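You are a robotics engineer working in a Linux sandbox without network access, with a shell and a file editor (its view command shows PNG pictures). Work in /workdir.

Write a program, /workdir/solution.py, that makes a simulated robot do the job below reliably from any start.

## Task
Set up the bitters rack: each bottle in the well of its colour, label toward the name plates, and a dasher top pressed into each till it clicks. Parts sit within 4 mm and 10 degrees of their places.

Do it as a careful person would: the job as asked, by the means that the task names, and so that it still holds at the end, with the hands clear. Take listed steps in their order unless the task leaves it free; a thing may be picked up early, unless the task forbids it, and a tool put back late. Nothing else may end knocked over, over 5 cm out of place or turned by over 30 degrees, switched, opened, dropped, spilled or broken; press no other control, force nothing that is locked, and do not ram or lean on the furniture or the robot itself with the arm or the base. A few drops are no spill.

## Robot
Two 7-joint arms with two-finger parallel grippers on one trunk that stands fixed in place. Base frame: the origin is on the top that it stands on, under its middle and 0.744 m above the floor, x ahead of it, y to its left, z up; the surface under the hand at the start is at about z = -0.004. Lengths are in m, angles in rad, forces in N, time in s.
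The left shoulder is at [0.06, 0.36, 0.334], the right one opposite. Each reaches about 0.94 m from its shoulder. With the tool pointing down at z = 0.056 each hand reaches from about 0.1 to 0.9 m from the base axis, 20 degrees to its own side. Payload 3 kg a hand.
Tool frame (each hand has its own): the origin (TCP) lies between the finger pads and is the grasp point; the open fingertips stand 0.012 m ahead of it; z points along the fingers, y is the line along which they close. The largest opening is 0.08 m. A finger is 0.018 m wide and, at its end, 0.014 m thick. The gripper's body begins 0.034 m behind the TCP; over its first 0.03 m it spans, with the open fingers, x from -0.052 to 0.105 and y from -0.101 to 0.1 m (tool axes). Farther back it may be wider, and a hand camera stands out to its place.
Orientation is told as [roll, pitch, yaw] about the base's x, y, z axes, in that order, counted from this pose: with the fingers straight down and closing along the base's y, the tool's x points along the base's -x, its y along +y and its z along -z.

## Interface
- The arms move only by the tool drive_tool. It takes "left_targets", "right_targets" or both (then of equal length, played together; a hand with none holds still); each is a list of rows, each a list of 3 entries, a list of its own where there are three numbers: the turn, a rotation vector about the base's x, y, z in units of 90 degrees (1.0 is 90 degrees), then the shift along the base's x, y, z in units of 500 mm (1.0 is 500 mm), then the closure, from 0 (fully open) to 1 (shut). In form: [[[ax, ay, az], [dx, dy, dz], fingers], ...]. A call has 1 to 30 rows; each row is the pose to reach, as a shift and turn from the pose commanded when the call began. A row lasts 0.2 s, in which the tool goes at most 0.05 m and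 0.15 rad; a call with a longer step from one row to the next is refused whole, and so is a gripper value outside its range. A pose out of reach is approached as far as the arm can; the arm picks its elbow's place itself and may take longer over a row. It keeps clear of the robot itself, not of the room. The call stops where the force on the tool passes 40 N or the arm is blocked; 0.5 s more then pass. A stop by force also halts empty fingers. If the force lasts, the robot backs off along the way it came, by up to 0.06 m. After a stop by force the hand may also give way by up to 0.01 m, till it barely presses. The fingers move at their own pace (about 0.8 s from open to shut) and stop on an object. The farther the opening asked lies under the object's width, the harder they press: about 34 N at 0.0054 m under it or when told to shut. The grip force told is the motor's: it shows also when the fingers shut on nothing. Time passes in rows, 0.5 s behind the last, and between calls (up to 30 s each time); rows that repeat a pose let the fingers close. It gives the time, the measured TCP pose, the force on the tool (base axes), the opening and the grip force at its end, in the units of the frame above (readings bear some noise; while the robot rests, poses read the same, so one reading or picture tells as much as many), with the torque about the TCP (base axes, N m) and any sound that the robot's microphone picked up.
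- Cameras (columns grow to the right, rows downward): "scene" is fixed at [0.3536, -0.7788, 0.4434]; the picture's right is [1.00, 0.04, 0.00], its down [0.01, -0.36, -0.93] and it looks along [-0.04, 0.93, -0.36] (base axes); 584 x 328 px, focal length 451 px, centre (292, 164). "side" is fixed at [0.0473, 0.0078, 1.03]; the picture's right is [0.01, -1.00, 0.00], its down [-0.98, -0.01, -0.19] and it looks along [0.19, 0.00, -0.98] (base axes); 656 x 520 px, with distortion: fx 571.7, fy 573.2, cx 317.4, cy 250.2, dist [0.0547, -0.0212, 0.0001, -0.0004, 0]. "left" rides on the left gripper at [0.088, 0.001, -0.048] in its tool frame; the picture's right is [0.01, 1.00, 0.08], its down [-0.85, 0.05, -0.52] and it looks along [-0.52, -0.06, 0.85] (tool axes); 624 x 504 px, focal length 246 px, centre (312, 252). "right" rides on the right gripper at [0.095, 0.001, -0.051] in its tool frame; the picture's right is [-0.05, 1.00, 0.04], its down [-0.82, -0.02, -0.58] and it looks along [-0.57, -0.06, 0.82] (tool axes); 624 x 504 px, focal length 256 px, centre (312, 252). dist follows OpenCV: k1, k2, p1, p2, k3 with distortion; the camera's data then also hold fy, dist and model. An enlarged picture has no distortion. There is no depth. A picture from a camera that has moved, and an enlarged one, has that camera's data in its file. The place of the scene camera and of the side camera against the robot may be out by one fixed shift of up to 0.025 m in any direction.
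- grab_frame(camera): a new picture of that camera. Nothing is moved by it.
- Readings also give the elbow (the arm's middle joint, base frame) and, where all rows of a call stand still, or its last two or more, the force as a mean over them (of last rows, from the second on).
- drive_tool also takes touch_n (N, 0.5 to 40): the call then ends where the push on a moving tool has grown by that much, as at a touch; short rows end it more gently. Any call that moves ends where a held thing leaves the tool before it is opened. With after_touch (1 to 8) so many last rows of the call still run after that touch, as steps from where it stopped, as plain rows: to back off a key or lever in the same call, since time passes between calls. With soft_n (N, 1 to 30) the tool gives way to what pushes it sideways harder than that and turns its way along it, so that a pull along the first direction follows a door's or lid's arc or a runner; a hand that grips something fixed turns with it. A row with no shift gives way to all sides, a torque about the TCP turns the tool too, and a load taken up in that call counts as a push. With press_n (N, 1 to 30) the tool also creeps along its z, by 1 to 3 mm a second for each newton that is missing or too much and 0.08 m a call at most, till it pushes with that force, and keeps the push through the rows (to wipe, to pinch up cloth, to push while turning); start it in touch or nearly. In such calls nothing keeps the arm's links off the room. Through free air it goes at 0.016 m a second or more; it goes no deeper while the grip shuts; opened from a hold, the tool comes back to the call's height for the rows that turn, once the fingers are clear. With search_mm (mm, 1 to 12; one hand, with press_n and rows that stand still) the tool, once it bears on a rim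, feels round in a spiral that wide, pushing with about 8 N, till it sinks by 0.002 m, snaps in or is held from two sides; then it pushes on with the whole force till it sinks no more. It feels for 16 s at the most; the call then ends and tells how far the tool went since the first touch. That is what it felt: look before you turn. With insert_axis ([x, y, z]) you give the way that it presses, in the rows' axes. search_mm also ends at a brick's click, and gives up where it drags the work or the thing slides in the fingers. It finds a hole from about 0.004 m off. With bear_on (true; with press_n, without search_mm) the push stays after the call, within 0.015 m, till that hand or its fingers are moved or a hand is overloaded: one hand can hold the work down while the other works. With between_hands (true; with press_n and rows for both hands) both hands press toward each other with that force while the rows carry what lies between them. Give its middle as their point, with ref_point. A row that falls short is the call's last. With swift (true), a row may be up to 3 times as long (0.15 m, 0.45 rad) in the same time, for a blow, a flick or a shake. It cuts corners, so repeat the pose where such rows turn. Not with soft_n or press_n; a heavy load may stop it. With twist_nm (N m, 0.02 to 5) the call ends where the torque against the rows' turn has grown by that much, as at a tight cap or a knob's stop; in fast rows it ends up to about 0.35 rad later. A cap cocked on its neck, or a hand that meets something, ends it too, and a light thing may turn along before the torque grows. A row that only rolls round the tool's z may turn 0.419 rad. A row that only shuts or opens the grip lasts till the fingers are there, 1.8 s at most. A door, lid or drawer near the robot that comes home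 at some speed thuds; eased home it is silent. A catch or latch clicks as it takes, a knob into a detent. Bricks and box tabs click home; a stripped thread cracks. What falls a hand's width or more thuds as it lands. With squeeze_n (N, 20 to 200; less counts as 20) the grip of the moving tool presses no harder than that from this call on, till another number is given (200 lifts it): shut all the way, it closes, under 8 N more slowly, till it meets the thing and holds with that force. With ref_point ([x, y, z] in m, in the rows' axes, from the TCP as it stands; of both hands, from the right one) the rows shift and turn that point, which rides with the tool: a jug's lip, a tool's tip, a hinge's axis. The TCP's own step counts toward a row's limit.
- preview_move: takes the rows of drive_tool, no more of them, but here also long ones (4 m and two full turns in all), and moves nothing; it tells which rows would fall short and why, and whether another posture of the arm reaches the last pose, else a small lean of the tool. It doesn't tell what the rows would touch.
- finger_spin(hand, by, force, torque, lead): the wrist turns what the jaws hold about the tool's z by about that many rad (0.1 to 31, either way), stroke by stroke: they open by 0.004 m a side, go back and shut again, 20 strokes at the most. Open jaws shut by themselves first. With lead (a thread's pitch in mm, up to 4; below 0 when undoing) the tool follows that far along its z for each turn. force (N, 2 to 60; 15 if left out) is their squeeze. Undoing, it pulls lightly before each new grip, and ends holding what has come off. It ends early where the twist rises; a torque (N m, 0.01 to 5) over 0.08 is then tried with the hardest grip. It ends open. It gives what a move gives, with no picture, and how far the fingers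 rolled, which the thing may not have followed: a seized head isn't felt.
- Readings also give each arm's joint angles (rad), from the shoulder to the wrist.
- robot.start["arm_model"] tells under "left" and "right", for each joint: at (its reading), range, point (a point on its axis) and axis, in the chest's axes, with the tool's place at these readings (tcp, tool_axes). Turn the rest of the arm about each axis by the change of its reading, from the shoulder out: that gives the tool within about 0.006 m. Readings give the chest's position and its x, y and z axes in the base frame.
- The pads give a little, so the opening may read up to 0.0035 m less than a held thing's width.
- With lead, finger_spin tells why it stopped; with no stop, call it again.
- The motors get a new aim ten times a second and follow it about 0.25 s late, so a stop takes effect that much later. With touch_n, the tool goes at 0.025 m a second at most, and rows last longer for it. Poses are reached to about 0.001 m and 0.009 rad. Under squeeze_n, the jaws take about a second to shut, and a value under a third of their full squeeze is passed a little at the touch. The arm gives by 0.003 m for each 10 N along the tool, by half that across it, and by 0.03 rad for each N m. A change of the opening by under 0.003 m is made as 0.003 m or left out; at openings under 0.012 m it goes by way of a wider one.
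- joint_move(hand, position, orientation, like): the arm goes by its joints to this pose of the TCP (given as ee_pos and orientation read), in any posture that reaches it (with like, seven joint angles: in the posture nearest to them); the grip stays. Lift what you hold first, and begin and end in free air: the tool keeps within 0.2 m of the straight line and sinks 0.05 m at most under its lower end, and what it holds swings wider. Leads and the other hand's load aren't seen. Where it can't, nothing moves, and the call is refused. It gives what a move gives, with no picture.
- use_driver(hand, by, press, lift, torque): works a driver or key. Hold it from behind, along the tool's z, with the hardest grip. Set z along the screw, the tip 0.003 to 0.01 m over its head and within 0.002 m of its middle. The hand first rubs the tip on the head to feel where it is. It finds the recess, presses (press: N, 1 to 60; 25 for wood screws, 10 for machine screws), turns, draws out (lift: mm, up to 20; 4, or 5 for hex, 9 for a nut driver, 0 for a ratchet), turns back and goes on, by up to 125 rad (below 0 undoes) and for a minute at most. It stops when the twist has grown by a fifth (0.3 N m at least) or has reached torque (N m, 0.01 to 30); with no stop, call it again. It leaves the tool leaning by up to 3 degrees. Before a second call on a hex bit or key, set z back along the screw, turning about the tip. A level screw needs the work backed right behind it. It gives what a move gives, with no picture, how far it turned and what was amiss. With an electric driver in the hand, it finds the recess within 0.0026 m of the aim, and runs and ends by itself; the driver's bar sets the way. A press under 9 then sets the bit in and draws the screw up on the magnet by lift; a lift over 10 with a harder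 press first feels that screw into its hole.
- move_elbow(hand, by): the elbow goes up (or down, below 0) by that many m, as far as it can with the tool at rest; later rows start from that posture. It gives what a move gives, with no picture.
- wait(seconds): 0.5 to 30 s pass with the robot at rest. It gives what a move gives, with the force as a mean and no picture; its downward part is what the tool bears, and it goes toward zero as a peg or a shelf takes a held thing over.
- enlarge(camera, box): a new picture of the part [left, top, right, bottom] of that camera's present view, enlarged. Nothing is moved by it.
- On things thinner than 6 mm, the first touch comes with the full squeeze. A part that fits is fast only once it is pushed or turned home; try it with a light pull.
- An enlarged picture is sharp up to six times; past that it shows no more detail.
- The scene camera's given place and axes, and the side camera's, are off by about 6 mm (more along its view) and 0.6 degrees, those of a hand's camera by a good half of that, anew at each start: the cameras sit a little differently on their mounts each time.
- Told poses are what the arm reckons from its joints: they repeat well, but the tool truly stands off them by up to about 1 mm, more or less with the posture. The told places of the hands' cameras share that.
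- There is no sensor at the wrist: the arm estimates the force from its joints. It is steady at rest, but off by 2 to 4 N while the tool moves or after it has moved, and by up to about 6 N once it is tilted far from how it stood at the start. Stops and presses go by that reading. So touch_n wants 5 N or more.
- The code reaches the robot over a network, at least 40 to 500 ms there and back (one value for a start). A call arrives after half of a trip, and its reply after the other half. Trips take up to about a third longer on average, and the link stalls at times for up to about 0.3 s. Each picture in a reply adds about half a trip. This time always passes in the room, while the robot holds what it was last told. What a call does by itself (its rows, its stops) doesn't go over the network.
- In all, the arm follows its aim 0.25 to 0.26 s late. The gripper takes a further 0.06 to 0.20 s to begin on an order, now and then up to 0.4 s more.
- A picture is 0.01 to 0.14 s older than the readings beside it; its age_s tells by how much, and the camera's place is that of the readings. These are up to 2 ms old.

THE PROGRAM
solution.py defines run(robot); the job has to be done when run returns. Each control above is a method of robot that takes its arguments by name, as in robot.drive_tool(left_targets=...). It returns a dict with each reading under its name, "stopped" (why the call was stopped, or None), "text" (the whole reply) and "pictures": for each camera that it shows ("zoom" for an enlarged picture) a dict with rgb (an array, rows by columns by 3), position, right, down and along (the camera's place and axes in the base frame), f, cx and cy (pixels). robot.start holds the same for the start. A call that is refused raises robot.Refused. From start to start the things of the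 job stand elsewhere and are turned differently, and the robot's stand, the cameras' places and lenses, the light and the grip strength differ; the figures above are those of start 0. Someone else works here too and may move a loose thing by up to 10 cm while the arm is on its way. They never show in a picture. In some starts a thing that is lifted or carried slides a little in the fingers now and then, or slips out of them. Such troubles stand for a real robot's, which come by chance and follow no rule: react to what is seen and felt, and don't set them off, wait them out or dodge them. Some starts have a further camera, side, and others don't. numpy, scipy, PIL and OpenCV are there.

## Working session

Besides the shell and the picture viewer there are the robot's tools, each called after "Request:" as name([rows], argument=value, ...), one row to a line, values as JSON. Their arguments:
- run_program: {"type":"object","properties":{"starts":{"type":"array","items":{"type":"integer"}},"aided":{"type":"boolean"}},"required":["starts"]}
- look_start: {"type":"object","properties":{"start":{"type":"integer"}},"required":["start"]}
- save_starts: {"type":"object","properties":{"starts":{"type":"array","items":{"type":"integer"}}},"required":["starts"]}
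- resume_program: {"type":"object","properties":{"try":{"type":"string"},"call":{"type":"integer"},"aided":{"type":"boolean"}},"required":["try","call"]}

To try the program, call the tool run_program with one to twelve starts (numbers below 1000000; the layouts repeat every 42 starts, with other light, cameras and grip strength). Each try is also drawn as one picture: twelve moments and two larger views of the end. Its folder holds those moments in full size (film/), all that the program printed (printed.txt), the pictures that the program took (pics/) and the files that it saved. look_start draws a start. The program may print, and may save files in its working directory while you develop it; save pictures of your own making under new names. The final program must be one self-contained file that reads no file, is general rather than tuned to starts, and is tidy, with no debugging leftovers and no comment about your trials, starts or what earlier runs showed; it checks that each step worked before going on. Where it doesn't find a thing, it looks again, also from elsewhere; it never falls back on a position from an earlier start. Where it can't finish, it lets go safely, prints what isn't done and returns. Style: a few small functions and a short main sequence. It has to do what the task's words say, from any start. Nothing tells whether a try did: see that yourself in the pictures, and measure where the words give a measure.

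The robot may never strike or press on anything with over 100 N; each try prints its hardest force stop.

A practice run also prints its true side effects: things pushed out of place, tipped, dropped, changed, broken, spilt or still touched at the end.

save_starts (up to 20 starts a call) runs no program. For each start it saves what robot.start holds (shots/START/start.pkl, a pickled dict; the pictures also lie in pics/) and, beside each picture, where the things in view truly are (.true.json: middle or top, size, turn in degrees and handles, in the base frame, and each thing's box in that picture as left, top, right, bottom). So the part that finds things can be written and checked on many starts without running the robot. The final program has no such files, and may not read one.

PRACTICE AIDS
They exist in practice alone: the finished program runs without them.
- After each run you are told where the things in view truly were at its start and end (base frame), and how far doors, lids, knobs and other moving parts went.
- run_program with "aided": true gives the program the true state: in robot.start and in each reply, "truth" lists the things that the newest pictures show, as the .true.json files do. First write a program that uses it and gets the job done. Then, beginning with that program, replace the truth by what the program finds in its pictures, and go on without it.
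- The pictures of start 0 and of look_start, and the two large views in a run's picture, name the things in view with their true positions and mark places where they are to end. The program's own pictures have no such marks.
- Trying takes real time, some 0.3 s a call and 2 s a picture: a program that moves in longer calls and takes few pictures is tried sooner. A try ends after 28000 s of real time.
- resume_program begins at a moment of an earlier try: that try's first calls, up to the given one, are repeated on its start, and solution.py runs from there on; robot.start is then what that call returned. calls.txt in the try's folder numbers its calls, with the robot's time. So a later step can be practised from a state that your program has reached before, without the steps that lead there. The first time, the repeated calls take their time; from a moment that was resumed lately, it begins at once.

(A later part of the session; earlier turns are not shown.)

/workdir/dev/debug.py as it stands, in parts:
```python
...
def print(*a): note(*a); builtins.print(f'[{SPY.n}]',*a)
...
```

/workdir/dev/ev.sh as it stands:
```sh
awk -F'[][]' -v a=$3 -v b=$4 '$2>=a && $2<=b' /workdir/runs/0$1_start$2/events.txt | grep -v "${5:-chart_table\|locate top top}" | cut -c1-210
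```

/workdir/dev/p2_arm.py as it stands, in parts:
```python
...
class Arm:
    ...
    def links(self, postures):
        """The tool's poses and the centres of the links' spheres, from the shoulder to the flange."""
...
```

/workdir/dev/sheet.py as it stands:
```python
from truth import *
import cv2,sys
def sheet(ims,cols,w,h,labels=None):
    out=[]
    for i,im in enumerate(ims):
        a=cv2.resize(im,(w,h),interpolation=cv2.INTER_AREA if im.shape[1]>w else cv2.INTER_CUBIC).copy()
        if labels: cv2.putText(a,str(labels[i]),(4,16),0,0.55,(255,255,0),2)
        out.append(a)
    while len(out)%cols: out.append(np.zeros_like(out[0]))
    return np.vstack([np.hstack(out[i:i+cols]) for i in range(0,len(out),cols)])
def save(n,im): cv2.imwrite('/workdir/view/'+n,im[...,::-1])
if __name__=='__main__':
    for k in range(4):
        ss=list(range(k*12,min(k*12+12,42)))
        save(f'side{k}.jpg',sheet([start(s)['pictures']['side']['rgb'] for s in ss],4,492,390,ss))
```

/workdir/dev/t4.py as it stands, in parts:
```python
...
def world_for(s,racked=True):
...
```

```bash
cd /workdir/dev; cat p4_look.py p4_see.py; cat debug.py
```

```text
# ---------------------------------------------------------------- pictures

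def tones(rgb):
    """Colours as a point in the colour wheel and the logarithm of their brightness."""
    rgb = np.float32(rgb) + 8
    bright = rgb.max(axis=-1, keepdims=True)
    return np.concatenate([rgb / bright @ np.float32([[1, 0], [-0.5, 0.866], [-0.5, -0.866]]), np.log(bright)], -1)


def unlike(seen, colour):
    """How far the tones are from the colour, which may be somewhat paler or deeper."""
    hue = tones(colour)[:2]
    depth = np.clip(seen[..., :2] @ hue / (hue @ hue), 0.85, 1.3)
    return norm(seen[..., :2] - depth[..., None] * hue, axis=-1)


class View:
    """A picture from a hand's camera."""

    def __init__(self, arm, picture):
        self.arm, self.told, self.rgb = arm, camera_pose(picture), picture["rgb"]
        self.focal, self.centre = picture["f"], np.array([picture["cx"], picture["cy"]]) - 0.5
        self.tones = tones(cv2.GaussianBlur(np.float32(self.rgb), (0, 0), 0.6))
        self.hand = arm.hand_thing()

    def local(self, points):
        return carried(inv(self.told @ frame(*self.arm.mount_error)), points)

    def project(self, points):
        local = self.local(points)
        return self.centre + self.focal * local[..., :2] / np.maximum(local[..., 2:], 1e-3)

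    def sample(self, pixels):
        """The tones at rows of pixels; not a number where they are hidden or outside the picture."""
        return cv2.remap(self.tones, np.float32(pixels), None, cv2.INTER_LINEAR, borderValue=(np.nan,) * 3)

    def hide(self, things, border=0.002):
        for thing in things:
            for part in thing.parts:
                points = thing.point(part.points + border * np.sign(part.points - part.points.mean(axis=0)))
                pixels = self.project(points[self.local(points)[:, 2] > 0.01])
                if len(pixels):
                    cv2.fillConvexPoly(self.tones, cv2.convexHull(np.int32(pixels.round())), (np.nan,) * 3)
        return self


def wide_view(arm):
    return View(arm, arm.robot.grab_frame(camera=arm.name)["pictures"][arm.name])


def close_view(arm, points, border=12):
    """An enlarged picture of the part of the view that holds the points."""
    lens, size = arm.lens, np.array(arm.lens["rgb"].shape[1::-1])
    local = carried(inv(arm.pose @ arm.mount @ frame(*arm.mount_error)), points)
    pixels = [lens["cx"], lens["cy"]] + lens["f"] * local[:, :2] / np.maximum(local[:, 2:], 1e-3)
    half = size * np.clip(((np.ptp(pixels, axis=0) / 2 + border) / size).max(), 1 / 12, 0.49)
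    middle = np.clip((pixels.min(axis=0) + pixels.max(axis=0)) / 2, half, size - half)
    box = np.r_[middle - half, middle + half].astype(int).tolist()
    return View(arm, arm.robot.enlarge(camera=arm.name, box=box)["pictures"]["zoom"])


def view_of(world, arm, thing):
    """A close view of the thing, with all that may stand in front of it hidden."""
    view = close_view(arm, thing.extent())
    eye = view.told[None, :3, 3]
    nearer = [other for other in world.things() if other.looks and other is not world.rack and other is not thing
              and (thing is world.rack or other.distance(eye) < thing.distance(eye))]
    return view.hide([view.hand] + [arm.load() if other is arm.held else other for other in nearer])


def aim_camera(world, arms, thing, target, eyes, costs, heading=None):
    """Takes a camera to the best of the eyes from which nothing hides the target; returns its arm."""
    sights = target + (eyes - target)[:, None] * np.linspace(0.1, 0.9, 20)[:, None]
    opaque = [other for other in world.obstacles(but=thing) if other is not GUARD]
    costs = costs + np.minimum(4 * crowding(sights, 0.0, opaque, 0.015), 6) + 20 * np.maximum(0.16 - eyes[:, 0], 0)
    turns, choices = np.arange(0, 360, 30), []
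    costs = costs[:, None] + (0 * turns if heading is None else 6 - 6 * np.cos(np.radians(turns - heading)))
    for arm in arms:
        goals = np.array([lookout(arm, eye, target, spin(UP, turn)[:3, 1]) for eye in eyes for turn in turns])
        totals, postures = reach(world, arm, goals, goals, costs.ravel(), world.obstacles(), room=0.03)
        choices.append((totals.min(), arm, postures[totals.argmin()]))
    cost, arm, posture = min(choices, key=lambda choice: choice[0])
    if np.isinf(cost):
        raise Setback(f"no camera gets near the {thing.name}")
    travel(world, arm, posture)
    return arm


def dome(target, distance, azimuths, leans):
    """Points at a distance above a target, at these azimuths and leans from the vertical, in degrees."""
    return np.array([target + distance * (spin(UP, azimuth) @ spin(Y, lean))[:3, 2]
                     for azimuth, lean in product(azimuths, leans)])


# ---------------------------------------------------------------- fitting outlines

ON_TABLE = np.array([0.01, 0.01, 0, 0, 0, 0.5])
NUDGED = np.array([0.001, 0.001, 0, 0, 0, 0.005])
HELD = np.array([0.0012, 0.0006, 0.0012, 0.002, 0.003, 0.02])
SLIPPED = np.array([0.0015, 0.0006, 0.0015, 0.005, 0.05, 0.1])
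SPANS = 0.014, 0.008, 0.005, 0.003, 0.002, 0.0012
CONVINCING = 0.3


def outline(view, thing, part):
    """Points spread evenly along the part's outline, in the thing's frame, and the outline's normals in the picture."""
    pixels, depths = view.project(thing.point(part.points)), abs(view.local(thing.point(part.points))[:, 2])
    corners = cv2.convexHull(np.float32(pixels), returnPoints=False)[:, 0]
    corners = np.r_[corners, corners[0]]
    lengths = np.r_[0, np.cumsum(norm(np.diff(pixels[corners], axis=0), axis=1) * depths[corners[1:]] / view.focal)]
    share, side = np.modf(np.interp(np.arange(0, lengths[-1] - 1e-6, lengths[-1] ** 0.5 / 130), lengths, range(len(lengths))))
    first, second = corners[side.astype(int)], corners[side.astype(int) + 1]
    normals = (pixels[second] - pixels[first]) @ [[0, -1], [1, 0]]
    points = part.points[first] + share[:, None] * (part.points[second] - part.points[first])
    return points, normals / norm(normals, axis=1, keepdims=True)


def find_edges(view, thing, span):
    """For the outline's points in sight: they, their normals, the pixels near by where the part ends, and how sharply."""
    found, kernel = [], np.sin(np.arange(-6, 7) * np.pi / 7) / 4.4
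    for look in thing.looks:
        sight = view.told[:3, 3] - thing.point(look.part.points.mean(axis=0))
        if not look.lowest <= np.degrees(np.arcsin(0.999 * sight @ thing.pose[:3, 2] / norm(sight))) <= look.highest:
            continue
        points, normals = outline(view, thing, look.part)
        reach_px = np.maximum(span * view.focal / view.local(thing.point(points))[:, 2:], 2.0)
        lines = view.project(thing.point(points))[:, None] + (reach_px * normals)[:, None] * np.linspace(-1.3, 1.3, 53)[:, None]
        seen = view.sample(lines)
        hue, light = ndimage.correlate1d([unlike(seen, look.colour), seen[..., 2]], kernel)
        step = hue - look.shine * light + look.contrast * np.minimum(abs(light), 0.5)
        best = 6 + np.nan_to_num(step * np.hanning(73)[10:-10] ** 0.5)[:, 6:-6].argmax(axis=1)
        keep = np.flatnonzero(np.isfinite(step[:, 26]))
        found.append((points[keep], normals[keep], lines[keep, best[keep]], np.nan_to_num(step[keep, best[keep]])))
    points, normals, pixels, steps = map(np.concatenate, zip(*found))
    return points, normals, pixels, np.clip((steps - 0.02) / 0.1, 0, 1)


def misses(view, thing, points, normals, pixels, _):
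    """How far the outline's points are from their edges, in m."""
    places = thing.point(points)
    return ((view.project(places) - pixels) * normals).sum(axis=1) * view.local(places)[:, 2] / view.focal


def agreement(view, thing):
    """The share of the thing's outline that the picture bears out; not a number if too little is in sight."""
    edges = find_edges(view, thing, 0.0025)
    return np.mean(edges[3] / (1 + (misses(view, thing, *edges) / 0.0008) ** 2)) if len(edges[3]) > 25 else np.nan


def settle(views, thing, adjust, count, spans):
    """Finds the `count` numbers, each of about unit size, with which `adjust` lays the outline on the pictures' edges."""
    def residuals(trial):
        adjust(trial)
        off = np.concatenate([misses(view, thing, *found) for view, found in zip(views, edges)]) / (0.3 * span)
        return np.r_[np.concatenate([found[3] for found in edges]) * np.sign(off) * np.log1p(off ** 2) ** 0.5, trial]

    values = np.zeros(count)
    for span in spans:
        edges = [find_edges(view, thing, span) for view in views]
        values = least_squares(residuals, values, method="lm", ftol=1e-3).x
        adjust(values)


def fit(view, thing, spread, axes, spans):
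    """A copy of the thing, shifted and turned by about the spread in those axes to match the picture."""
    def adjust(values):
        moved.pose = axes @ frame(*(values * spread).reshape(2, 3)) @ inv(axes) @ thing.pose

    moved = replace(thing)
    settle([view], moved, adjust, 6, spans)
    return moved


def locate(view, thing, poses=(), spread=ON_TABLE, axes=None):
    """Gives the thing the best pose that a fit from its own or one of the poses finds; returns how well that agrees."""
    fits = [fit(view, replace(thing, pose=pose), spread, frame(pose[:3, 3]) if axes is None else axes, SPANS[first:])
            for pose in (thing.pose, *poses) for first in (0, 2)]
    scores = [agreement(view, each) for each in fits]
    aslant = np.array([0.3 < each.pose[2, 2] < 0.95 for each in fits])
    best = (np.nan_to_num(scores) - 0.1 * aslant).argmax()
    if scores[best] > CONVINCING:
        thing.pose = fits[best].pose
    return scores[best]


def calibrate(world, views):
    """Finds how the cameras sit on their brackets, together with the rack's pose and size."""
    def adjust(values):
        for arm, error in zip(world.arms, values[:12].reshape(2, 2, 3)):
            arm.mount_error = error * [[0.004], [0.006]]
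        rack.pose, rack.size = start @ frame(values[12:15] * 0.01, UP * values[15] * 0.05), size + 0.04 * values[16]

    rack, start, size = world.rack, world.rack.pose, world.rack.size
    settle(views, rack, adjust, 17, (0.012, 0.009, 0.006, 0.004, 0.003, 0.003))
    rack.known = True


def label_ink(view, bottle):
    """For each of the bottle's four faces, the share of fine dark print; not a number if it is out of sight."""
    patch, shares = grid(np.arange(-24, 24) / 2000, [-0.0205], np.arange(78, 128) / 2000), []
    for turn in range(0, 360, 90):
        face = replace(bottle, pose=bottle.pose @ spin(UP, turn))
        bright = view.sample(view.project(face.point(patch)).reshape(48, -1, 2))[..., 2]
        paper = np.minimum(ndimage.grey_closing(bright, (1, 13)), ndimage.grey_closing(bright, (13, 1)))
        sight = view.told[:3, 3] - face.point(patch.mean(axis=0))
        faced = -face.pose[:3, 1] @ sight > 0.2 * norm(sight) and np.isfinite(bright).all()
        shares.append(np.mean(paper - bright > 0.06) if faced else np.nan)
    return np.array(shares)


# ---------------------------------------------------------------- searching the table

LOOKOUTS = (((0.2, 0.12, 0.42), (0.12, 0.08, 0)), ((0.44, 0.15, 0.46), (0.42, 0.1, 0)), ((0.32, 0.5, 0.52), (0.3, 0.3, 0)))
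CELL = 0.004
CELLS = np.stack(np.meshgrid(np.arange(-0.2, 0.9, CELL), np.arange(-0.8, 0.8, CELL), 0, indexing="ij"), -1)[:, :, 0]
WITHIN_REACH = (CELLS @ ROOM[:, :3].T < ROOM[:, 3] - 0.04).all(axis=2)


def balance(view):
    """Takes the light's colour and strength out of a wide view, going by the table, and hides the robot in it."""
    view.hide([view.hand, ROBOT])
    pixels = view.project(CELLS[WITHIN_REACH][::7])
    columns, rows = np.int32(pixels[np.isfinite(view.sample(pixels[None])[0, :, 0])]).T
    gain = np.divide(TABLE_TOP, np.median(view.rgb[rows, columns], axis=0))
    view.tones = tones(cv2.GaussianBlur(view.rgb * gain, (0, 0), 0.6))
    return view.hide([view.hand, ROBOT])


def likeness(seen, colour, tolerance=0.14):
    """From 1 where the tones are those of the colour, in light or shade, down to 0."""
    shade = np.maximum(abs(seen[..., 2] - tones(colour)[2]) - 0.35, 0)
    return np.nan_to_num(np.exp(-(unlike(seen, colour) / tolerance) ** 2 - (shade / 0.35) ** 2))


def evidence(world, views, height, *colours):
    """For each cell, the views that show one of the colours at that height, less those that show bare table there."""
    total = 0
    for view in views:
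        seen = view.sample(view.project(CELLS + UP * (world.height + height * world.size)))
        bare = likeness(seen, TABLE_TOP, 0.1)
        total = total + (np.max([likeness(seen, colour) for colour in colours], axis=0) - 0.7 * bare if colours else bare)
    return total


def best_match(world, clues, turns=(0,), allowed=WITHIN_REACH):
    """The score and pose that best lay each clue's points (x, y) on its map."""
    best = (-np.inf, None)
    for turn in turns:
        score = 0
        for chart, points in clues:
            shifts = np.int32((points * world.size @ spin(UP, turn)[:2, :2].T / CELL).round())
            score = score + sum(np.roll(chart, -shift, (0, 1)) for shift in shifts) / len(shifts)
        cell = np.unravel_index(np.where(allowed, score, -np.inf).argmax(), allowed.shape)
        if score[cell] > best[0]:
            best = score[cell], frame(CELLS[cell] + UP * world.height) @ spin(UP, turn)
    return best


def find_rack(world, views):
    """The rack, and the flavours of its name plates from end to end."""
    plates = np.array([part.points.mean(axis=0) + grid((-0.018, 0, 0.018), (-0.006, 0.006), [0]) for part in PLATES])
    clues = [(evidence(world, views, 0.038, *INKS.values()), plates.reshape(-1, 3)[:, :2]),
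             (evidence(world, views, 0.038, DARK_WOOD), grid(np.linspace(-0.165, 0.165, 10), (-0.012, 0.04)))]
    score, pose = best_match(world, clues, range(0, 360, 3))
    if score < 1.5:
        raise Setback("the rack is not in sight")
    seen = np.array([view.sample(view.project(carried(pose, plates * world.size))) for view in views])
    order = linear_sum_assignment(np.transpose([-likeness(seen, INKS[key], 0.25).sum(axis=(0, 2)) for key in FLAVOURS]))[1]
    flavours = [FLAVOURS[k] for k in order]
    looks = [Look(part, INKS[flavour], shine=0.3) for part, flavour in zip(PLATES, flavours)]
    SC['rack'] = score
    return Thing("rack", RACK, pose, world.size, looks=looks), flavours


def find_leaflet(world, views):
    across = np.linspace(-0.2, 0.2, 9)
    clues = [(evidence(world, views, height, PAPER), grid(across, [height * 0.625])) for height in (0.007, 0.12, 0.25)]
    clues += [(evidence(world, views, 0), grid(across, [-0.01])), (evidence(world, views, 0.03), grid((-0.235, 0.235), [0.02]))]
    score, pose = best_match(world, clues, range(-140, -39, 2), CELLS[..., 0] > 0.3)
    SC['leaflet'] = score
    return Thing("leaflet", LEAFLET, pose, 1.03, 0.012)


def find_block(world, views):
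    along, bare, options = np.linspace(-0.097, 0.097, 12), evidence(world, views, 0), []
    for shape, height, half in ((BLOCK, 0.016, 0.015), (BLOCK_ON_EDGE, 0.042, 0.004)):
        clues = [(evidence(world, views, height, PALE_WOOD), grid(along, (-half, half))),
                 (0.3 * bare, grid(along[::2], (-0.05, 0.05)))]
        options.append((*best_match(world, clues, range(0, 180, 3)), shape))
    score, pose, shape = max(options, key=lambda option: option[0])
    SC['block'] = [option[0] for option in options]
    return Thing("block", shape, pose, world.size, 0.005)


def find_bottle(world, views, flavour):
    """The bottle of that flavour: standing, lying on a face or an edge, or, if it is nowhere on the table, in its well."""
    charts = [evidence(world, views, height, np.multiply(LIQUIDS[flavour], light))
              for height, light in ((0.025, 0.75), (0.05, 0.85), (0.072, 1))]
    core = grid((-0.012, 0, 0.012), (-0.012, 0, 0.012))
    standing, foot = best_match(world, [(chart / 3, core) for chart in charts])
    fallen, middle = best_match(world, [(charts[0] / 1.2, core * [2.2, 1])], range(0, 180, 10))
    SC[flavour] = [standing, fallen]
    poses = [foot @ spin(UP, turn) for turn in (0, 30, 60)]
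    poses += [middle @ spin(UP, turn) @ lying(np.array([-0.036, 0, height]) * world.size, 0) @ spin(UP, roll)
              for turn in (-20, 20, 160, 200, 180, 0) for height, roll in ((0.02, 0), (0.0253, 45))]
    poses = [world.well(flavour)] if max(standing, fallen) < 0.7 else poses if standing > fallen else poses[::-1]
    guesses = [pose for pose in poses[1:] if norm((pose - poses[0])[:2] @ [0, 0, 0.036, 1]) < 0.05]
    return replace(bottle_at(flavour, poses[0], world.size), margin=0.012, guesses=guesses)


def find_tops(world, views):
    """Small brass things with no brass around them. A top rests on its collar, or on that and its cork."""
    ring = 0.03 * np.array([spin(UP, turn)[:2, 0] for turn in range(0, 360, 45)])
    brass = evidence(world, views, COLLAR_RADIUS, BRASS)
    clues = [(brass, grid((-0.004, 0, 0.004), (-0.004, 0, 0.004))), (-2 * np.maximum(brass, 0), ring)]
    tops, allowed = [], WITHIN_REACH.copy()
    SC['tops'] = []
    while len(tops) < 8:
        score, pose = best_match(world, clues, allowed=allowed)
        SC['tops'].append(score)
        if score < 0.4:
            break
        poses = [lying(pose[:3, 3] + UP * height * world.size, heading) @ spin(Y, lift)
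                 for height, lift in ((COLLAR_RADIUS, 0), (0.013, 28)) for heading in np.arange(8) * np.pi / 4]
        tops.append(replace(top_at(poses[0], world.size), guesses=poses[1:]))
        allowed &= norm(CELLS - pose[:3, 3], axis=2) > 0.028
    return tops


def chart_table(world, views):
    """Finds all things roughly in the wide views, hiding each as it is found."""
    def explained(thing):
        for view in views:
            view.hide([thing], 0.005)
        return thing

    rack, flavours = find_rack(world, [balance(view) for view in views])
    if not world.rack or not world.rack.same_place(rack):
        world.rack, world.flavours = rack, flavours
    world.follow_rack()
    for thing in (world.rack, *world.tops.values(), *map(world.bottles.get, world.racked)):
        explained(thing)
    world.fixtures = [explained(find_leaflet(world, views)), explained(find_block(world, views))]
    for flavour in FLAVOURS[::-1]:
        if flavour not in world.racked:
            world.bottles[flavour] = explained(find_bottle(world, views, flavour))
    world.loose_tops = find_tops(world, views)


def survey(world):
    """Looks over the whole table with both hands, each time from a little elsewhere."""
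    views, first = [], not world.rack
    for arm, (eye, target) in product(world.arms, np.array(LOOKOUTS)):
        eyes = eye + RNG.uniform(-0.04, 0.04, (4, 3)) * (not first)
        goals = np.array([lookout(arm, each * [1, arm.side, 1], target * [1, arm.side, 1], Y) for each in eyes])
        travel(world, arm, best_posture(world, [arm], goals, goals)[1])
        views.append(wide_view(arm))
    chart_table(world, views)
    if not world.arms[0].mount_error.any():
        close = [rack_view(world, arm, *angles) for arm in world.arms[::-1] for angles in RACK_ANGLES]
        calibrate(world, [view.hide(world.bottles.values(), 0.008) for view in close + [balance(view) for view in views]])
        chart_table(world, views)


# ---------------------------------------------------------------- looking closely

RACK_ANGLES = (180, 5, 0), (90, 33, 80), (-90, 33, -80), (180, 42, -150)


def rack_view(world, arm, azimuth, lean, heading):
    """A view of the name plates from about that side, with the camera turned about so."""
    target, swerves = world.rack.point([0, -0.02, 0.038]), np.array([-50, -25, 0, 25, 50])
    eyes = dome(target, 0.29, arm.side * azimuth + swerves, [lean, lean / 2])
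    aim_camera(world, [arm], world.rack, target, eyes, grid(abs(swerves) / 40, [0, 1.5]).sum(axis=1), arm.side * heading)
    return view_of(world, arm, world.rack)


def look_at(world, thing, lean, costs=0.0):
    """A view of the thing from the best of twelve sides."""
    eyes = dome(thing.middle, 0.27, range(0, 360, 30), [lean, lean / 2 + 12])
    costs = np.repeat(costs + RNG.uniform(0, 1, 12), 2) + [0, 1.5] * 12
    return view_of(world, aim_camera(world, world.arms, thing, thing.middle, eyes, costs), thing)


def examine(world, thing, costs=0.0):
    """Measures a thing from close by, if need be from a second side, and returns the view. What is not there is forgotten."""
    for lean in (42, 25) if thing.upright else (5, 20):
        view = look_at(world, thing, lean, costs)
        if locate(view, thing, thing.guesses, NUDGED if thing in world.tops.values() else ON_TABLE) > CONVINCING + 0.1:
            thing.known, thing.guesses, thing.margin = True, (), Thing.margin
            return view
    false_alarm = thing in world.loose_tops and thing.guesses
    world.forget(thing)
    if not false_alarm:
        raise Setback(f"the {thing.name} is not where it seemed to be")


def find_label(world, bottle, weights=(1, 1, 1, 1)):
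    """Looks at the bottle's faces till its label is seen, and turns its pose to match; tells whether it was."""
    sides, weights = dome(0, 1, range(0, 360, 30), [90]), np.array(weights, float)
    for _ in range(np.count_nonzero(weights) + 1):
        faces = np.array([-(bottle.pose @ spin(UP, turn))[:3, 1] for turn in range(0, 360, 90)])
        gains = 20 * np.clip(sides @ faces.T - 0.35, 0, 0.35) @ weights
        inks = label_ink(examine(world, bottle, -gains * bottle.known), bottle)
        if not bottle.upright:
            break
        if np.nan_to_num(inks).max() > 0.1:
            bottle.pose = bottle.pose @ spin(UP, 90 * np.nanargmax(inks))
            return True
        weights[np.isfinite(inks)] = 0
    return False


def recheck(world, arm, thing, spread=ON_TABLE):
    """Measures the thing from where the hand is, if it can be seen from there."""
    if locate(view_of(world, arm, thing), thing, spread=spread) <= CONVINCING:
        thing.known = False
        raise Setback(f"the {thing.name} is not where it was")


def check_hold(arm, others=()):
    """Measures how the upright held thing sits in the fingers; returns the view, which shows the other points too."""
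    firm, slipped, across = arm.load(), arm.load(), arm.pose[:3, 1]
    view = close_view(arm, np.vstack([firm.extent(), *others]))
    view.hide([view.hand] * (firm.parts is BOTTLE), 0)
    axes = pose_with(arm.pose[:3, 3], np.cross(across, firm.pose[:3, 2]), across, firm.pose[:3, 2])
    slips = [axes @ spin(axis, turn) @ inv(axes) @ firm.pose for axis in (Y, UP) for turn in (-11, 11)]
    scores = np.array([locate(view, firm, (), HELD, axes), locate(view, slipped, slips, SLIPPED, axes) - 0.11])
    if not scores.max() > CONVINCING:
        raise Setback(f"the {firm.name} is askew in the fingers")
    arm.held.pose = inv(arm.pose) @ (firm, slipped)[scores.argmax()].pose
    return view


SC = {}


import pickle,time,sys,builtins
LOG=[];EV=[];_run=run;W=[None]
def note(*a): EV.append(f'[{SPY.n}] '+' '.join(map(str,a)))
def print(*a): note(*a); builtins.print(f'[{SPY.n}]',*a)
class Spy:
    def __init__(s,r): s.r=r; s.start=r.start; s.Refused=r.Refused; s.S=dict(r.start); s.n=0
    def __getattr__(s,n):
        def call(**k):
            if s.n>1100: raise SystemExit
            try: r=getattr(s.r,n)(**k)
            except s.r.Refused as e:
                note('REFUSED',n,e,np.round(k.get('like',0),2),s.S.get(k.get('hand','')+'_joint angles')); raise
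            s.n+=1
            if r['pictures']:
                h=k['camera']; f=sys._getframe(1); st=[]; th=None
                while f: st.append(f.f_code.co_name); th=th or f.f_locals.get('load') or f.f_locals.get('thing'); f=f.f_back
                kind=th.name.split()[-1] if th else ''
                tag='calib' if 'rack_view' in st else 'survey' if 'survey' in st else 'held_'+kind if 'check_hold' in st else ('re_' if 'fetch' in st else 'press_' if 'press_top' in st else 'put_')+kind if 'recheck' in st else kind
                LOG.append(dict(tag=tag,arm=h,truth=r.get('truth'),call=s.n,reading={a:b for a,b in s.S.items() if a.startswith(h)},guess=th and th.pose,name=th and th.name,fits=[]))
            elif n!='preview_move':
                s.S.update(r); h=k.get('hand') or ('left' if 'left_targets' in k else 'right')
                ex={a[-20:]:b for a,b in r.items() if not a.startswith(('stopped','text','time','truth','pictures','chest','left_','right_','left joints','right joints','stops so'))}
                st=r['stopped'][:90] if r['stopped'] and 'as much as was asked' not in r['stopped'] else ''
                if n=='joint_move' and abs(np.array(k['like'])-r[h+'_joint angles']).max()>.3: ex['posture']=(np.round(k['like'],2).tolist(),r[h+'_joint angles'])
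                if ex or st: note('!',n,h,st,ex)
            return r
        return call
def _wrap(name,fmt,pre=lambda a:None):
    f=globals()[name]
    def g(*a,**k):
        p=pre(a); r=f(*a,**k); t=fmt(a,r,p)
        if t: note(name,t)
        return r
    globals()[name]=g
_wrap('fetch',lambda a,r,p:f'{a[1].thing.name[:6]} {r.name[0]} c{a[1].cost:.1f} w{r.width*1000:.1f} tilt {np.degrees(np.arccos(-r.pose[2,2])):.0f}',lambda a:note('plan',a[1].thing.name,a[1].thing.place.round(3),a[1].arm.name,a[1].posture.round(2)))
_wrap('lower',lambda a,r,p:((a[0].load().place-a[1][:3,3])*1000).round(1).tolist())
_wrap('press_top',lambda a,r,p:a[1])
_wrap('chart_table',lambda a,r,p:{k:np.round(np.float64(v),1).tolist() for k,v in SC.items()})
_wrap('calibrate',lambda a,r,p:[(x.mount_error*1000).ravel().round(1).tolist() for x in a[0].arms]+[a[0].rack.place.round(4),round(a[0].size,4)])
def _fit(a,r,p):
    LOG[-1]['fits'].append((a[1].name,p,a[1].pose,r))
    return f"{LOG[-1]['tag']} {a[1].name} {r:.2f} {((a[1].pose-p)[:3,3]*1000).round(1)} {np.degrees(turn_between(p,a[1].pose)).round(1)}"
_wrap('locate',_fit,lambda a:a[1].pose)
_glide=Arm.glide
def _g(s,p):
    _glide(s,p); d=abs(s.joints-p).max(); e=norm(s.chain(p[None])[0][0,:3,3]-s.pose[:3,3])
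    if d>.4 or e>.005: note('glide off',round(d,2),round(e,3),p.round(2),s.joints.round(2))
Arm.glide=_g
def run(robot):
    global SPY
    SPY=Spy(robot); t=time.time(); np.set_printoptions(suppress=True,linewidth=200)
    try: _run(SPY)
    finally:
        pickle.dump(LOG,open('log.pkl','wb')); open('events.txt','w').write('\n'.join(EV)+'\n'); print('real %.0f cpu %.0f'%(time.time()-t,time.process_time()))
```

```bash
cd /workdir/dev; sh ev.sh 21 30 480 530; echo; sh ev.sh 21 26 465 485
```

```text
[480] locate re_top top 0.74 [0.3 0.3 0. ] [ 0.   0.  -0.2]
[484] fetch top r c6.7 w20.7 tilt 37
[496] locate held_top top 0.53 [-0.5  0.1  0.3] [-0.   0.   0.1]
[496] locate held_top top 0.53 [-0.7  0.4  0.3] [-1.3 -0.5  3.2]
[496] locate held_top lavender bottle 0.69 [1.  0.5 1. ] [ 0. -0.  0.]
[498] lower [0.5, 0.0, -0.3]
[501] locate put_top top 0.41 [ 0.4 -0.5  0. ] [ 0.  0. -0.]
[501] plan top [ 0.23  -0.104  0.005] left [ 1.02  0.57  0.42  2.15 -1.04  1.03 -0.45]
[508] locate re_top top 0.79 [-1.1  0.2  0. ] [ 0.  -0.   0.1]
[512] fetch top l c10.0 w20.7 tilt 37
[512] Setback: the left arm has no clear way.
[513] Setback: the left arm has no clear way.
[514] ! drive_tool left  {'s far as the arm can': 'row 1 (row 1: the arm would meet the other arm; short by 0.007 m and 0.0 rad)'}
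[514] Setback: the left arm has no clear way.
[515] ! drive_tool left  {'s far as the arm can': 'row 1 (row 1: the arm would meet the other arm; short by 0.011 m and 0.0 rad)'}
[515] Setback: the left arm has no clear way.
[516] ! drive_tool left  {'s far as the arm can': 'row 1 (row 1: the arm would meet the other arm; short by 0.011 m and 0.0 rad)'}
[516] Setback: the left arm has no clear way.
[517] ! drive_tool left  {'s far as the arm can': 'row 1 (row 1: the arm would meet the other arm; short by 0.011 m and 0.0 rad)'}
[517] Setback: the left arm has no clear way.
[518] ! drive_tool left  {'s far as the arm can': 'row 1 (row 1: the arm would meet the other arm; short by 0.011 m and 0.0 rad)'}
[518] Setback: the left arm has no clear way.
[519] ! drive_tool left  {'s far as the arm can': 'row 1 (row 1: the arm would meet the other arm; short by 0.011 m and 0.0 rad)'}
[519] Setback: the left arm has no clear way.
[520] ! drive_tool left  {'s far as the arm can': 'row 1 (row 1: the arm would meet the other arm; short by 0.011 m and 0.0 rad)'}
[520] Setback: the left arm has no clear way.
[521] ! drive_tool left  {'s far as the arm can': 'row 1 (row 1: the arm would meet the other arm; short by 0.011 m and 0.0 rad)'}
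[521] Setback: the left arm has no clear way.
[522] ! drive_tool left  {'s far as the arm can': 'row 1 (row 1: the arm would meet the other arm; short by 0.011 m and 0.0 rad)'}
[522] Setback: the left arm has no clear way.
[522] Not done: the orange bottle has no top clicked in.
[522] Not done: the celery bottle has no top clicked in.
[522] Not done: the cherry bottle has no top clicked in.
[522] Not done: the lemon bottle has no top clicked in.
[522] Not done: the lavender bottle has no top clicked in.

[465] glide off 0.42 0.001 [ 1.65  0.44 -0.7   1.78 -0.64  0.86  1.66] [ 1.3   0.37 -0.28  1.76 -0.84  0.95  1.76]
[470] locate held_top top 0.55 [1.6 0.3 0.4] [-0.   0.  -0.2]
[470] locate held_top top 0.71 [ 4.5  1.  -0.6] [-3.6 15.2 -0.3]
[470] locate held_top lemon bottle 0.66 [-0.1  1.4  0.9] [ 0.  0. -0.]
[472] lower [1.1, 0.5, -0.7]
[475] locate put_top top 0.66 [0.9 0.1 0. ] [0. 0. 0.]
[475] plan top [ 0.396 -0.151  0.009] left [ 1.04  0.58 -0.03  2.04 -0.31  0.44  1.29]
[476] Setback: the left arm has no clear way.
[477] Setback: the left arm has no clear way.
```

```bash
cd /workdir/dev; ls ../runs/021_start30; sed -n 495,525p ../runs/021_start30/calls.txt | cut -c1-400; cat lib.py runlog.py t4.py; cat t5.py t6.py
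```

```text
calls.txt
events.txt
film
film.png
log.pkl
pics
printed.txt
solution.py
495 1017.1 s drive_tool
496 1017.3 s enlarge
497 1018.6 s drive_tool
498 1020.9 s drive_tool
499 1022.0 s drive_tool
500 1023.4 s drive_tool
501 1023.6 s enlarge
502 1026.5 s drive_tool
503 1028.3 s joint_move
504 1031.3 s joint_move
505 1037.3 s joint_move
506 1039.5 s joint_move
507 1041.0 s joint_move
508 1041.2 s enlarge
509 1042.2 s drive_tool
510 1044.9 s drive_tool
511 1046.2 s drive_tool
512 1047.8 s drive_tool
513 1057.9 s drive_tool
514 1064.3 s drive_tool
515 1071.4 s drive_tool
516 1078.7 s drive_tool
517 1085.3 s drive_tool
518 1091.8 s drive_tool
519 1098.8 s drive_tool
520 1105.5 s drive_tool
521 1112.2 s drive_tool
522 1118.9 s drive_tool
import sys,time,os
for f in ('p1_geo','p2_arm','p3_plan','p4_look','p4_see','p5_job'): exec(compile(open(f'/workdir/dev/{f}.py').read(),f'/workdir/dev/{f}.py','exec'))
from truth import layout,start
from runlog import log,runs,load
from sheet import sheet,save
np.set_printoptions(precision=2,suppress=True,linewidth=200)
def blank(s=0):
    class R: pass
    R.start=start(s); return World([Arm(R,'left'),Arm(R,'right')],[])
def mkview(w,l):
    a=w.arms[l['arm']=='right']; a.reading=l['reading']; return View(a,load(l['file']))
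def yaw(t): return np.degrees(np.arctan2(*t.pose[1::-1,0 if t.upright else 2]))
def centre(t): return t.point(UP*(.052 if t.parts is BOTTLE else 0)+Y*(.1 if t.parts is LEAFLET else 0))
def err(t,T,mod=360):
    c=[u for u in T if t.name.split()[0] in u['name']]
    if not c: return np.full(3,np.nan)
    u=min(c,key=lambda u:norm(u['centre']-centre(t))); return np.r_[(centre(t)-u['centre'])[:2]*1000,(yaw(t)-u['yaw']+mod/2)%mod-mod/2]
def draw(view,things,edges=True):
    im=view.rgb.copy(); im[np.isnan(view.tones[...,0])]//=2
    for t in things:
        for p in [k.part for k in t.looks] or t.parts[:1]:
            cv2.polylines(im,[np.int32(cv2.convexHull(np.float32(view.project(t.point(p.points))))*8)],True,(0,255,255),1,cv2.LINE_AA,3)
        if edges and t.looks:
            e=find_edges(view,t,.0025)
            for p,k in zip(e[2],e[3]): cv2.circle(im,tuple(np.int32(p.round()).tolist()),2,(255,255,255) if k>.5 else (0,0,0),-1)
    return im
import pickle
def calibrated(r,fresh=False):
    L=log(r); w=blank(); f=r+'/cal.pkl'
    if os.path.exists(f) and not fresh:
        P,s,E=pickle.load(open(f,'rb')); w.rack=Thing('rack',RACK,P,s,looks=[Look(p,INKS[k],.3) for p,k in zip(PLATES,FLAVOURS)])
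        for a,e in zip(w.arms,E): a.mount_error=e
        return w,L
    V=[mkview(w,l) for l in [l for l in L if l['tag']=='survey'][:6]]; chart_table(w,V); C=[mkview(w,l) for l in L if l['tag']=='calib']
    for v in V: balance(v)
    for v in V+C: v.hide([v.hand]).hide(w.bottles.values(),.008)
    calibrate(w,V+C); pickle.dump((w.rack.pose,w.size,[a.mount_error for a in w.arms]),open(f,'wb')); return w,L
def from_t(t,s):
    c=np.array(t['centre']); y=np.radians(t['yaw'])
    if t['name']=='dasher top': return top_at(lying(c,y) if t['tilt']>60 else frame(c),s)
    return bottle_at(t['name'].split()[0],frame(c-UP*.052*s,UP*y),s)
def picture(v,P): return cv2.remap(v.rgb,np.float32(v.project(P)),None,cv2.INTER_LINEAR)
def central(v,T,name,near=None):
    c=[t for t in T if name in t['name']]
    if near is not None: 
        c=[t for t in c if norm(t['centre']-near)<.04]; return min(c,key=lambda t:norm(t['centre']-near)) if c else None
    return min(c,key=lambda t:norm(v.project(np.array([t['centre']]))[0]-np.array(v.rgb.shape[1::-1])/2)) if c else None
def cases(pat,tags,most=4):
    """yield (run,world,log entry,view,truth) ; at most `most` views per thing and place"""
    for r in sum((runs(p+'*') for p in pat.split(',')),[]):
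        w,L=calibrated(r); n={}
        for l in L:
            if l['tag'] not in tags.split(',') or not l['truth']: continue
            b='bottle' in l['name']; u=central(None,l['truth'],l['name'].split()[0] if b else 'dasher top',l['guess'][:3]@[0,0,.052*b,1])
            if u is None: continue
            k=(l['tag'],u['name'],tuple(np.round(u['centre'],2))); n[k]=n.get(k,0)+1
            if n[k]>most: continue
            v=mkview(w,l); t=from_t(u,w.size); eye=v.told[None,:3,3]
            others=[from_t(o,w.size) for o in l['truth'] if o is not u and ('bottle' in o['name'] or 'top' in o['name'])]
            v.others=[o for o in others if o.distance(eye)<t.distance(eye)]
            yield r,w,l,v,u
import pickle,glob,os,sys
from cam import *
def runs(pat='*'): return sorted(d for d in glob.glob(f'/workdir/runs/{pat}') if os.path.exists(d+'/log.pkl'))
def log(d):
    L=pickle.load(open(d+'/log.pkl','rb'))
    fs=sorted((f for f in glob.glob(d+'/pics/*.png') if not os.path.basename(f).startswith('000_')),key=lambda f:int(os.path.basename(f).split('_')[0]))
    for l,f in zip(L,fs): l['file']=f
    return [l for l in L if 'file' in l]
if __name__=='__main__':
    from sheet import sheet,save
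    pat,tags,cols,w=sys.argv[1],sys.argv[2].split(','),int(sys.argv[3]),int(sys.argv[4]); sl=eval('np.s_[%s]'%(sys.argv[5] if len(sys.argv)>5 else ':'))
    L=[l for d in runs(pat+'*') for l in log(d) if l['tag'] in tags or tags==['all']][sl]
    save('a.jpg',sheet([load(l['file'])['rgb'] for l in L],cols,w,w*504//624,[l['file'].split('/')[3][:3]+'/'+os.path.basename(l['file'])[:3]+' '+l['tag'] for l in L]))
from lib import *
def world_for(s,racked=True):
    w=blank(); T=layout(s); u=[u for u in T if 'rack' in u['name']][0]; sz=u['size'][0]/.35; h=u['foot_top_z'][0]
    at=lambda u:frame([*u['centre'][:2],h],UP*np.radians(u['yaw']))
    w.rack=Thing('rack',RACK,at(u),sz)
    for a in w.arms:
        eye,target=np.multiply(LOOKOUTS[-1],[1,a.side,1]); a.rest=a.solve(lookout(a,eye,target,Y)[None],np.array([[-0.5,-0.3,0,2,0,1.8,-0.5]]))[0][0]; a.reading=dict(a.reading); a.reading[a.name+'_joint angles']=a.rest
    for u in T:
        if 'bottle' in u['name']: w.bottles[u['name'].split()[0]]=from_t(u,sz)
        if 'top' in u['name']: w.loose_tops.append(from_t(u,sz))
        if 'leaf' in u['name']: w.fixtures.append(Thing('leaflet',LEAFLET,at(u)@frame(-Y*.1),1.03,.012))
        if 'block' in u['name']: w.fixtures.append(Thing('block',BLOCK if u['centre'][2]-h<.012 else BLOCK_ON_EDGE,at(u),sz,.005))
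    if racked: w.bottles={f:bottle_at(f,w.well(f),sz) for f in FLAVOURS}; w.racked=set(FLAVOURS)
    return w
def desc(w,p):
    if not p: return '--'
    P=p.thing.pose@p.grip; p.arm.reading[p.arm.name+'_width']=p.opening
    try: n=len(route(w,p.arm,p.posture))
    except Setback: n='NOWAY'; p.arm.barred=[]
    return '%s c%.0f t%.0f o%.0f r%s'%(p.arm.name[0],p.cost,np.degrees(np.arccos(min(1,-P[2,2]))),norm((P[:3,3]-p.thing.place)[:2])*1000,n)
if __name__=='__main__':
  for s,c in ((9,(.08,-.014)),(12,(.121,-.248)),(8,(.125,-.241)),(13,(.164,-.424)),(21,(.024,-.213)),(23,(.098,-.242)),(24,(.098,-.462)),(33,(.158,-.259)))[int(sys.argv[1])::2]:
    w=world_for(s); t=min(w.loose_tops,key=lambda t:norm(t.place[:2]-c)); w.loose_tops=[t]; P=t.pose; o=[]; t0=time.time()
    for k in (0,45,90,135):
        t.pose=P@spin(X,k); o.append(desc(w,plan_pick(w,t,shifting_grips(t))))
    print(s,o,'%.0fs'%(time.time()-t0))
from t4 import *
def why(w,t):
    out=[]
    for arm in w.arms:
      for g in shifting_grips(t):
        hand=arm.hand(g.opening); P=t.pose@g.poses; C=carried(P,hand[:,:3]); H=carried(t.pose@g.hovers,hand[:,:3])
        obs=w.obstacles(but=t)
        G=np.array([np.minimum(o.distance(C),o.distance(H))-hand[:,3]-o.margin for o in obs])  # obs,grip,sphere
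        m=G.min(axis=(0,2))
        for k in np.argsort(-m)[:2]:
            o,sph=np.unravel_index(G[:,k].argmin(),G[:,k].shape)
            out.append((m[k],arm.name,obs[o].name,hand[sph]*1000,np.degrees(np.arccos(-P[k][2,2])).round(),P[k][:3,2].round(2),P[k][:3,1].round(2),((P[k][:3,3]-t.place)*1000).round()))
    for o in sorted(out,key=lambda o:-o[0])[:3]: print('   %.1f'%(o[0]*1000),*o[1:])
for s,c in ((9,(.08,-.014)),(12,(.121,-.248)),(13,(.164,-.424)),(23,(.098,-.242)),(24,(.098,-.462))):
    w=world_for(s); t=min(w.loose_tops,key=lambda t:norm(t.place[:2]-c)); w.loose_tops=[t]
    print(s,t.place,yaw(t),'r to base',norm(t.place[:2]-[.06,-.36]),np.degrees(np.arctan2(*(t.place[:2]-[.06,-.36])[::-1]))); why(w,t)
from t4 import *
for s,c in ((9,(.08,-.014)),(12,(.121,-.248)),(13,(.164,-.424)),(23,(.098,-.242)),(24,(.098,-.462))):
  for m in (5,8,16):
    GUARD.parts=[turned((low, radius-m), (high, radius-m), at=frame([0.06, y, 0])) for y in (0.36, -0.36) for low, high, radius in ((-10, 190, 86), (15, 170, 97), (32, 150, 106))]
    w=world_for(s); t=min(w.loose_tops,key=lambda t:norm(t.place[:2]-c)); w.loose_tops=[t]; t0=time.time()
    o=[plan_pick(w,t,shifting_grips(t)) for k in range(2)]
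    print(s,m,[desc(w,p) for p in o],o[0] and o[0].posture,'%.0fs'%(time.time()-t0))
    if all(o): break
```

```bash
cd /workdir/dev; cat > u1.py <<'E'
from t4 import *
for r,lo,hi in (('021_start30',495,512),('021_start26',465,490)):
  L=log('/workdir/runs/'+r)
  for l in L:
    if lo<=l['call']<=hi: print(l['call'],l['tag'],l['arm'],l['reading'][l['arm']+'_joint angles'],l['reading'][l['arm']+'_ee_pos'],l['reading'][l['arm']+'_elbow'])
w=world_for(30)
for a in w.arms: print(a.rest, a.links(a.rest[None])[1][0][[5,6]])
E
OMP_NUM_THREADS=1 python3 u1.py; tail -20 ../runs/021_start30/printed.txt | cut -c1-300
```

```text
496 held_top right [-0.037, 0.223, 0.182, 2.407, 0.993, 1.105, -2.569] [0.4637, -0.1728, 0.1475] [0.2091, -0.3511, 0.6241]
501 put_top right [-0.044, 0.173, 0.183, 2.409, 0.977, 1.138, -2.531] [0.4654, -0.1724, 0.1688] [0.1951, -0.351, 0.631]
508 re_top left [1.025, 0.571, 0.424, 2.15, -1.037, 1.044, -0.454] [0.2026, -0.1165, 0.0473] [0.1519, 0.1421, 0.5592]
470 held_top left [1.56, 0.7, -0.623, 1.819, -0.677, 0.63, 1.868] [0.4869, -0.1773, 0.1516] [0.1109, 0.1059, 0.533]
475 put_top left [1.934, 0.951, -1.011, 1.855, -0.552, 0.59, 1.934] [0.4812, -0.1774, 0.1675] [0.025, 0.0709, 0.482]
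484 survey left [0.506, -0.429, 0.199, 2.496, 0.471, 1.529, 0.572] [0.2481, 0.0856, 0.3306] [0.001, 0.3739, 0.655]
486 survey left [0.531, -0.014, -0.094, 1.897, 0.218, 1.585, 0.433] [0.4829, 0.1134, 0.3918] [0.1309, 0.327, 0.6511]
488 survey left [0.595, -0.44, -0.77, 1.974, -0.01, 1.984, -0.061] [0.397, 0.4508, 0.4808] [0.0249, 0.4531, 0.645]
[-0.45 -0.36  0.04  2.12  0.1   1.87 -0.5 ] [[0.05 0.29 0.66]
 [0.01 0.39 0.66]]
[-0.44 -0.3   0.03  2.08  0.17  1.96 -0.52] [[ 0.03 -0.4   0.66]
 [ 0.07 -0.3   0.66]]
[128] Setback: the left arm fell short of its goal.
[239] Setback: the cherry bottle did not go down all the way.
[449] Setback: the top is not where it was.
[512] Setback: the left arm has no clear way.
[513] Setback: the left arm has no clear way.
[514] Setback: the left arm has no clear way.
[515] Setback: the left arm has no clear way.
[516] Setback: the left arm has no clear way.
[517] Setback: the left arm has no clear way.
[518] Setback: the left arm has no clear way.
[519] Setback: the left arm has no clear way.
[520] Setback: the left arm has no clear way.
[521] Setback: the left arm has no clear way.
[522] Setback: the left arm has no clear way.
[522] Not done: the orange bottle has no top clicked in.
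[522] Not done: the celery bottle has no top clicked in.
[522] Not done: the cherry bottle has no top clicked in.
[522] Not done: the lemon bottle has no top clicked in.
[522] Not done: the lavender bottle has no top clicked in.
[522] real 1753 cpu 348
```

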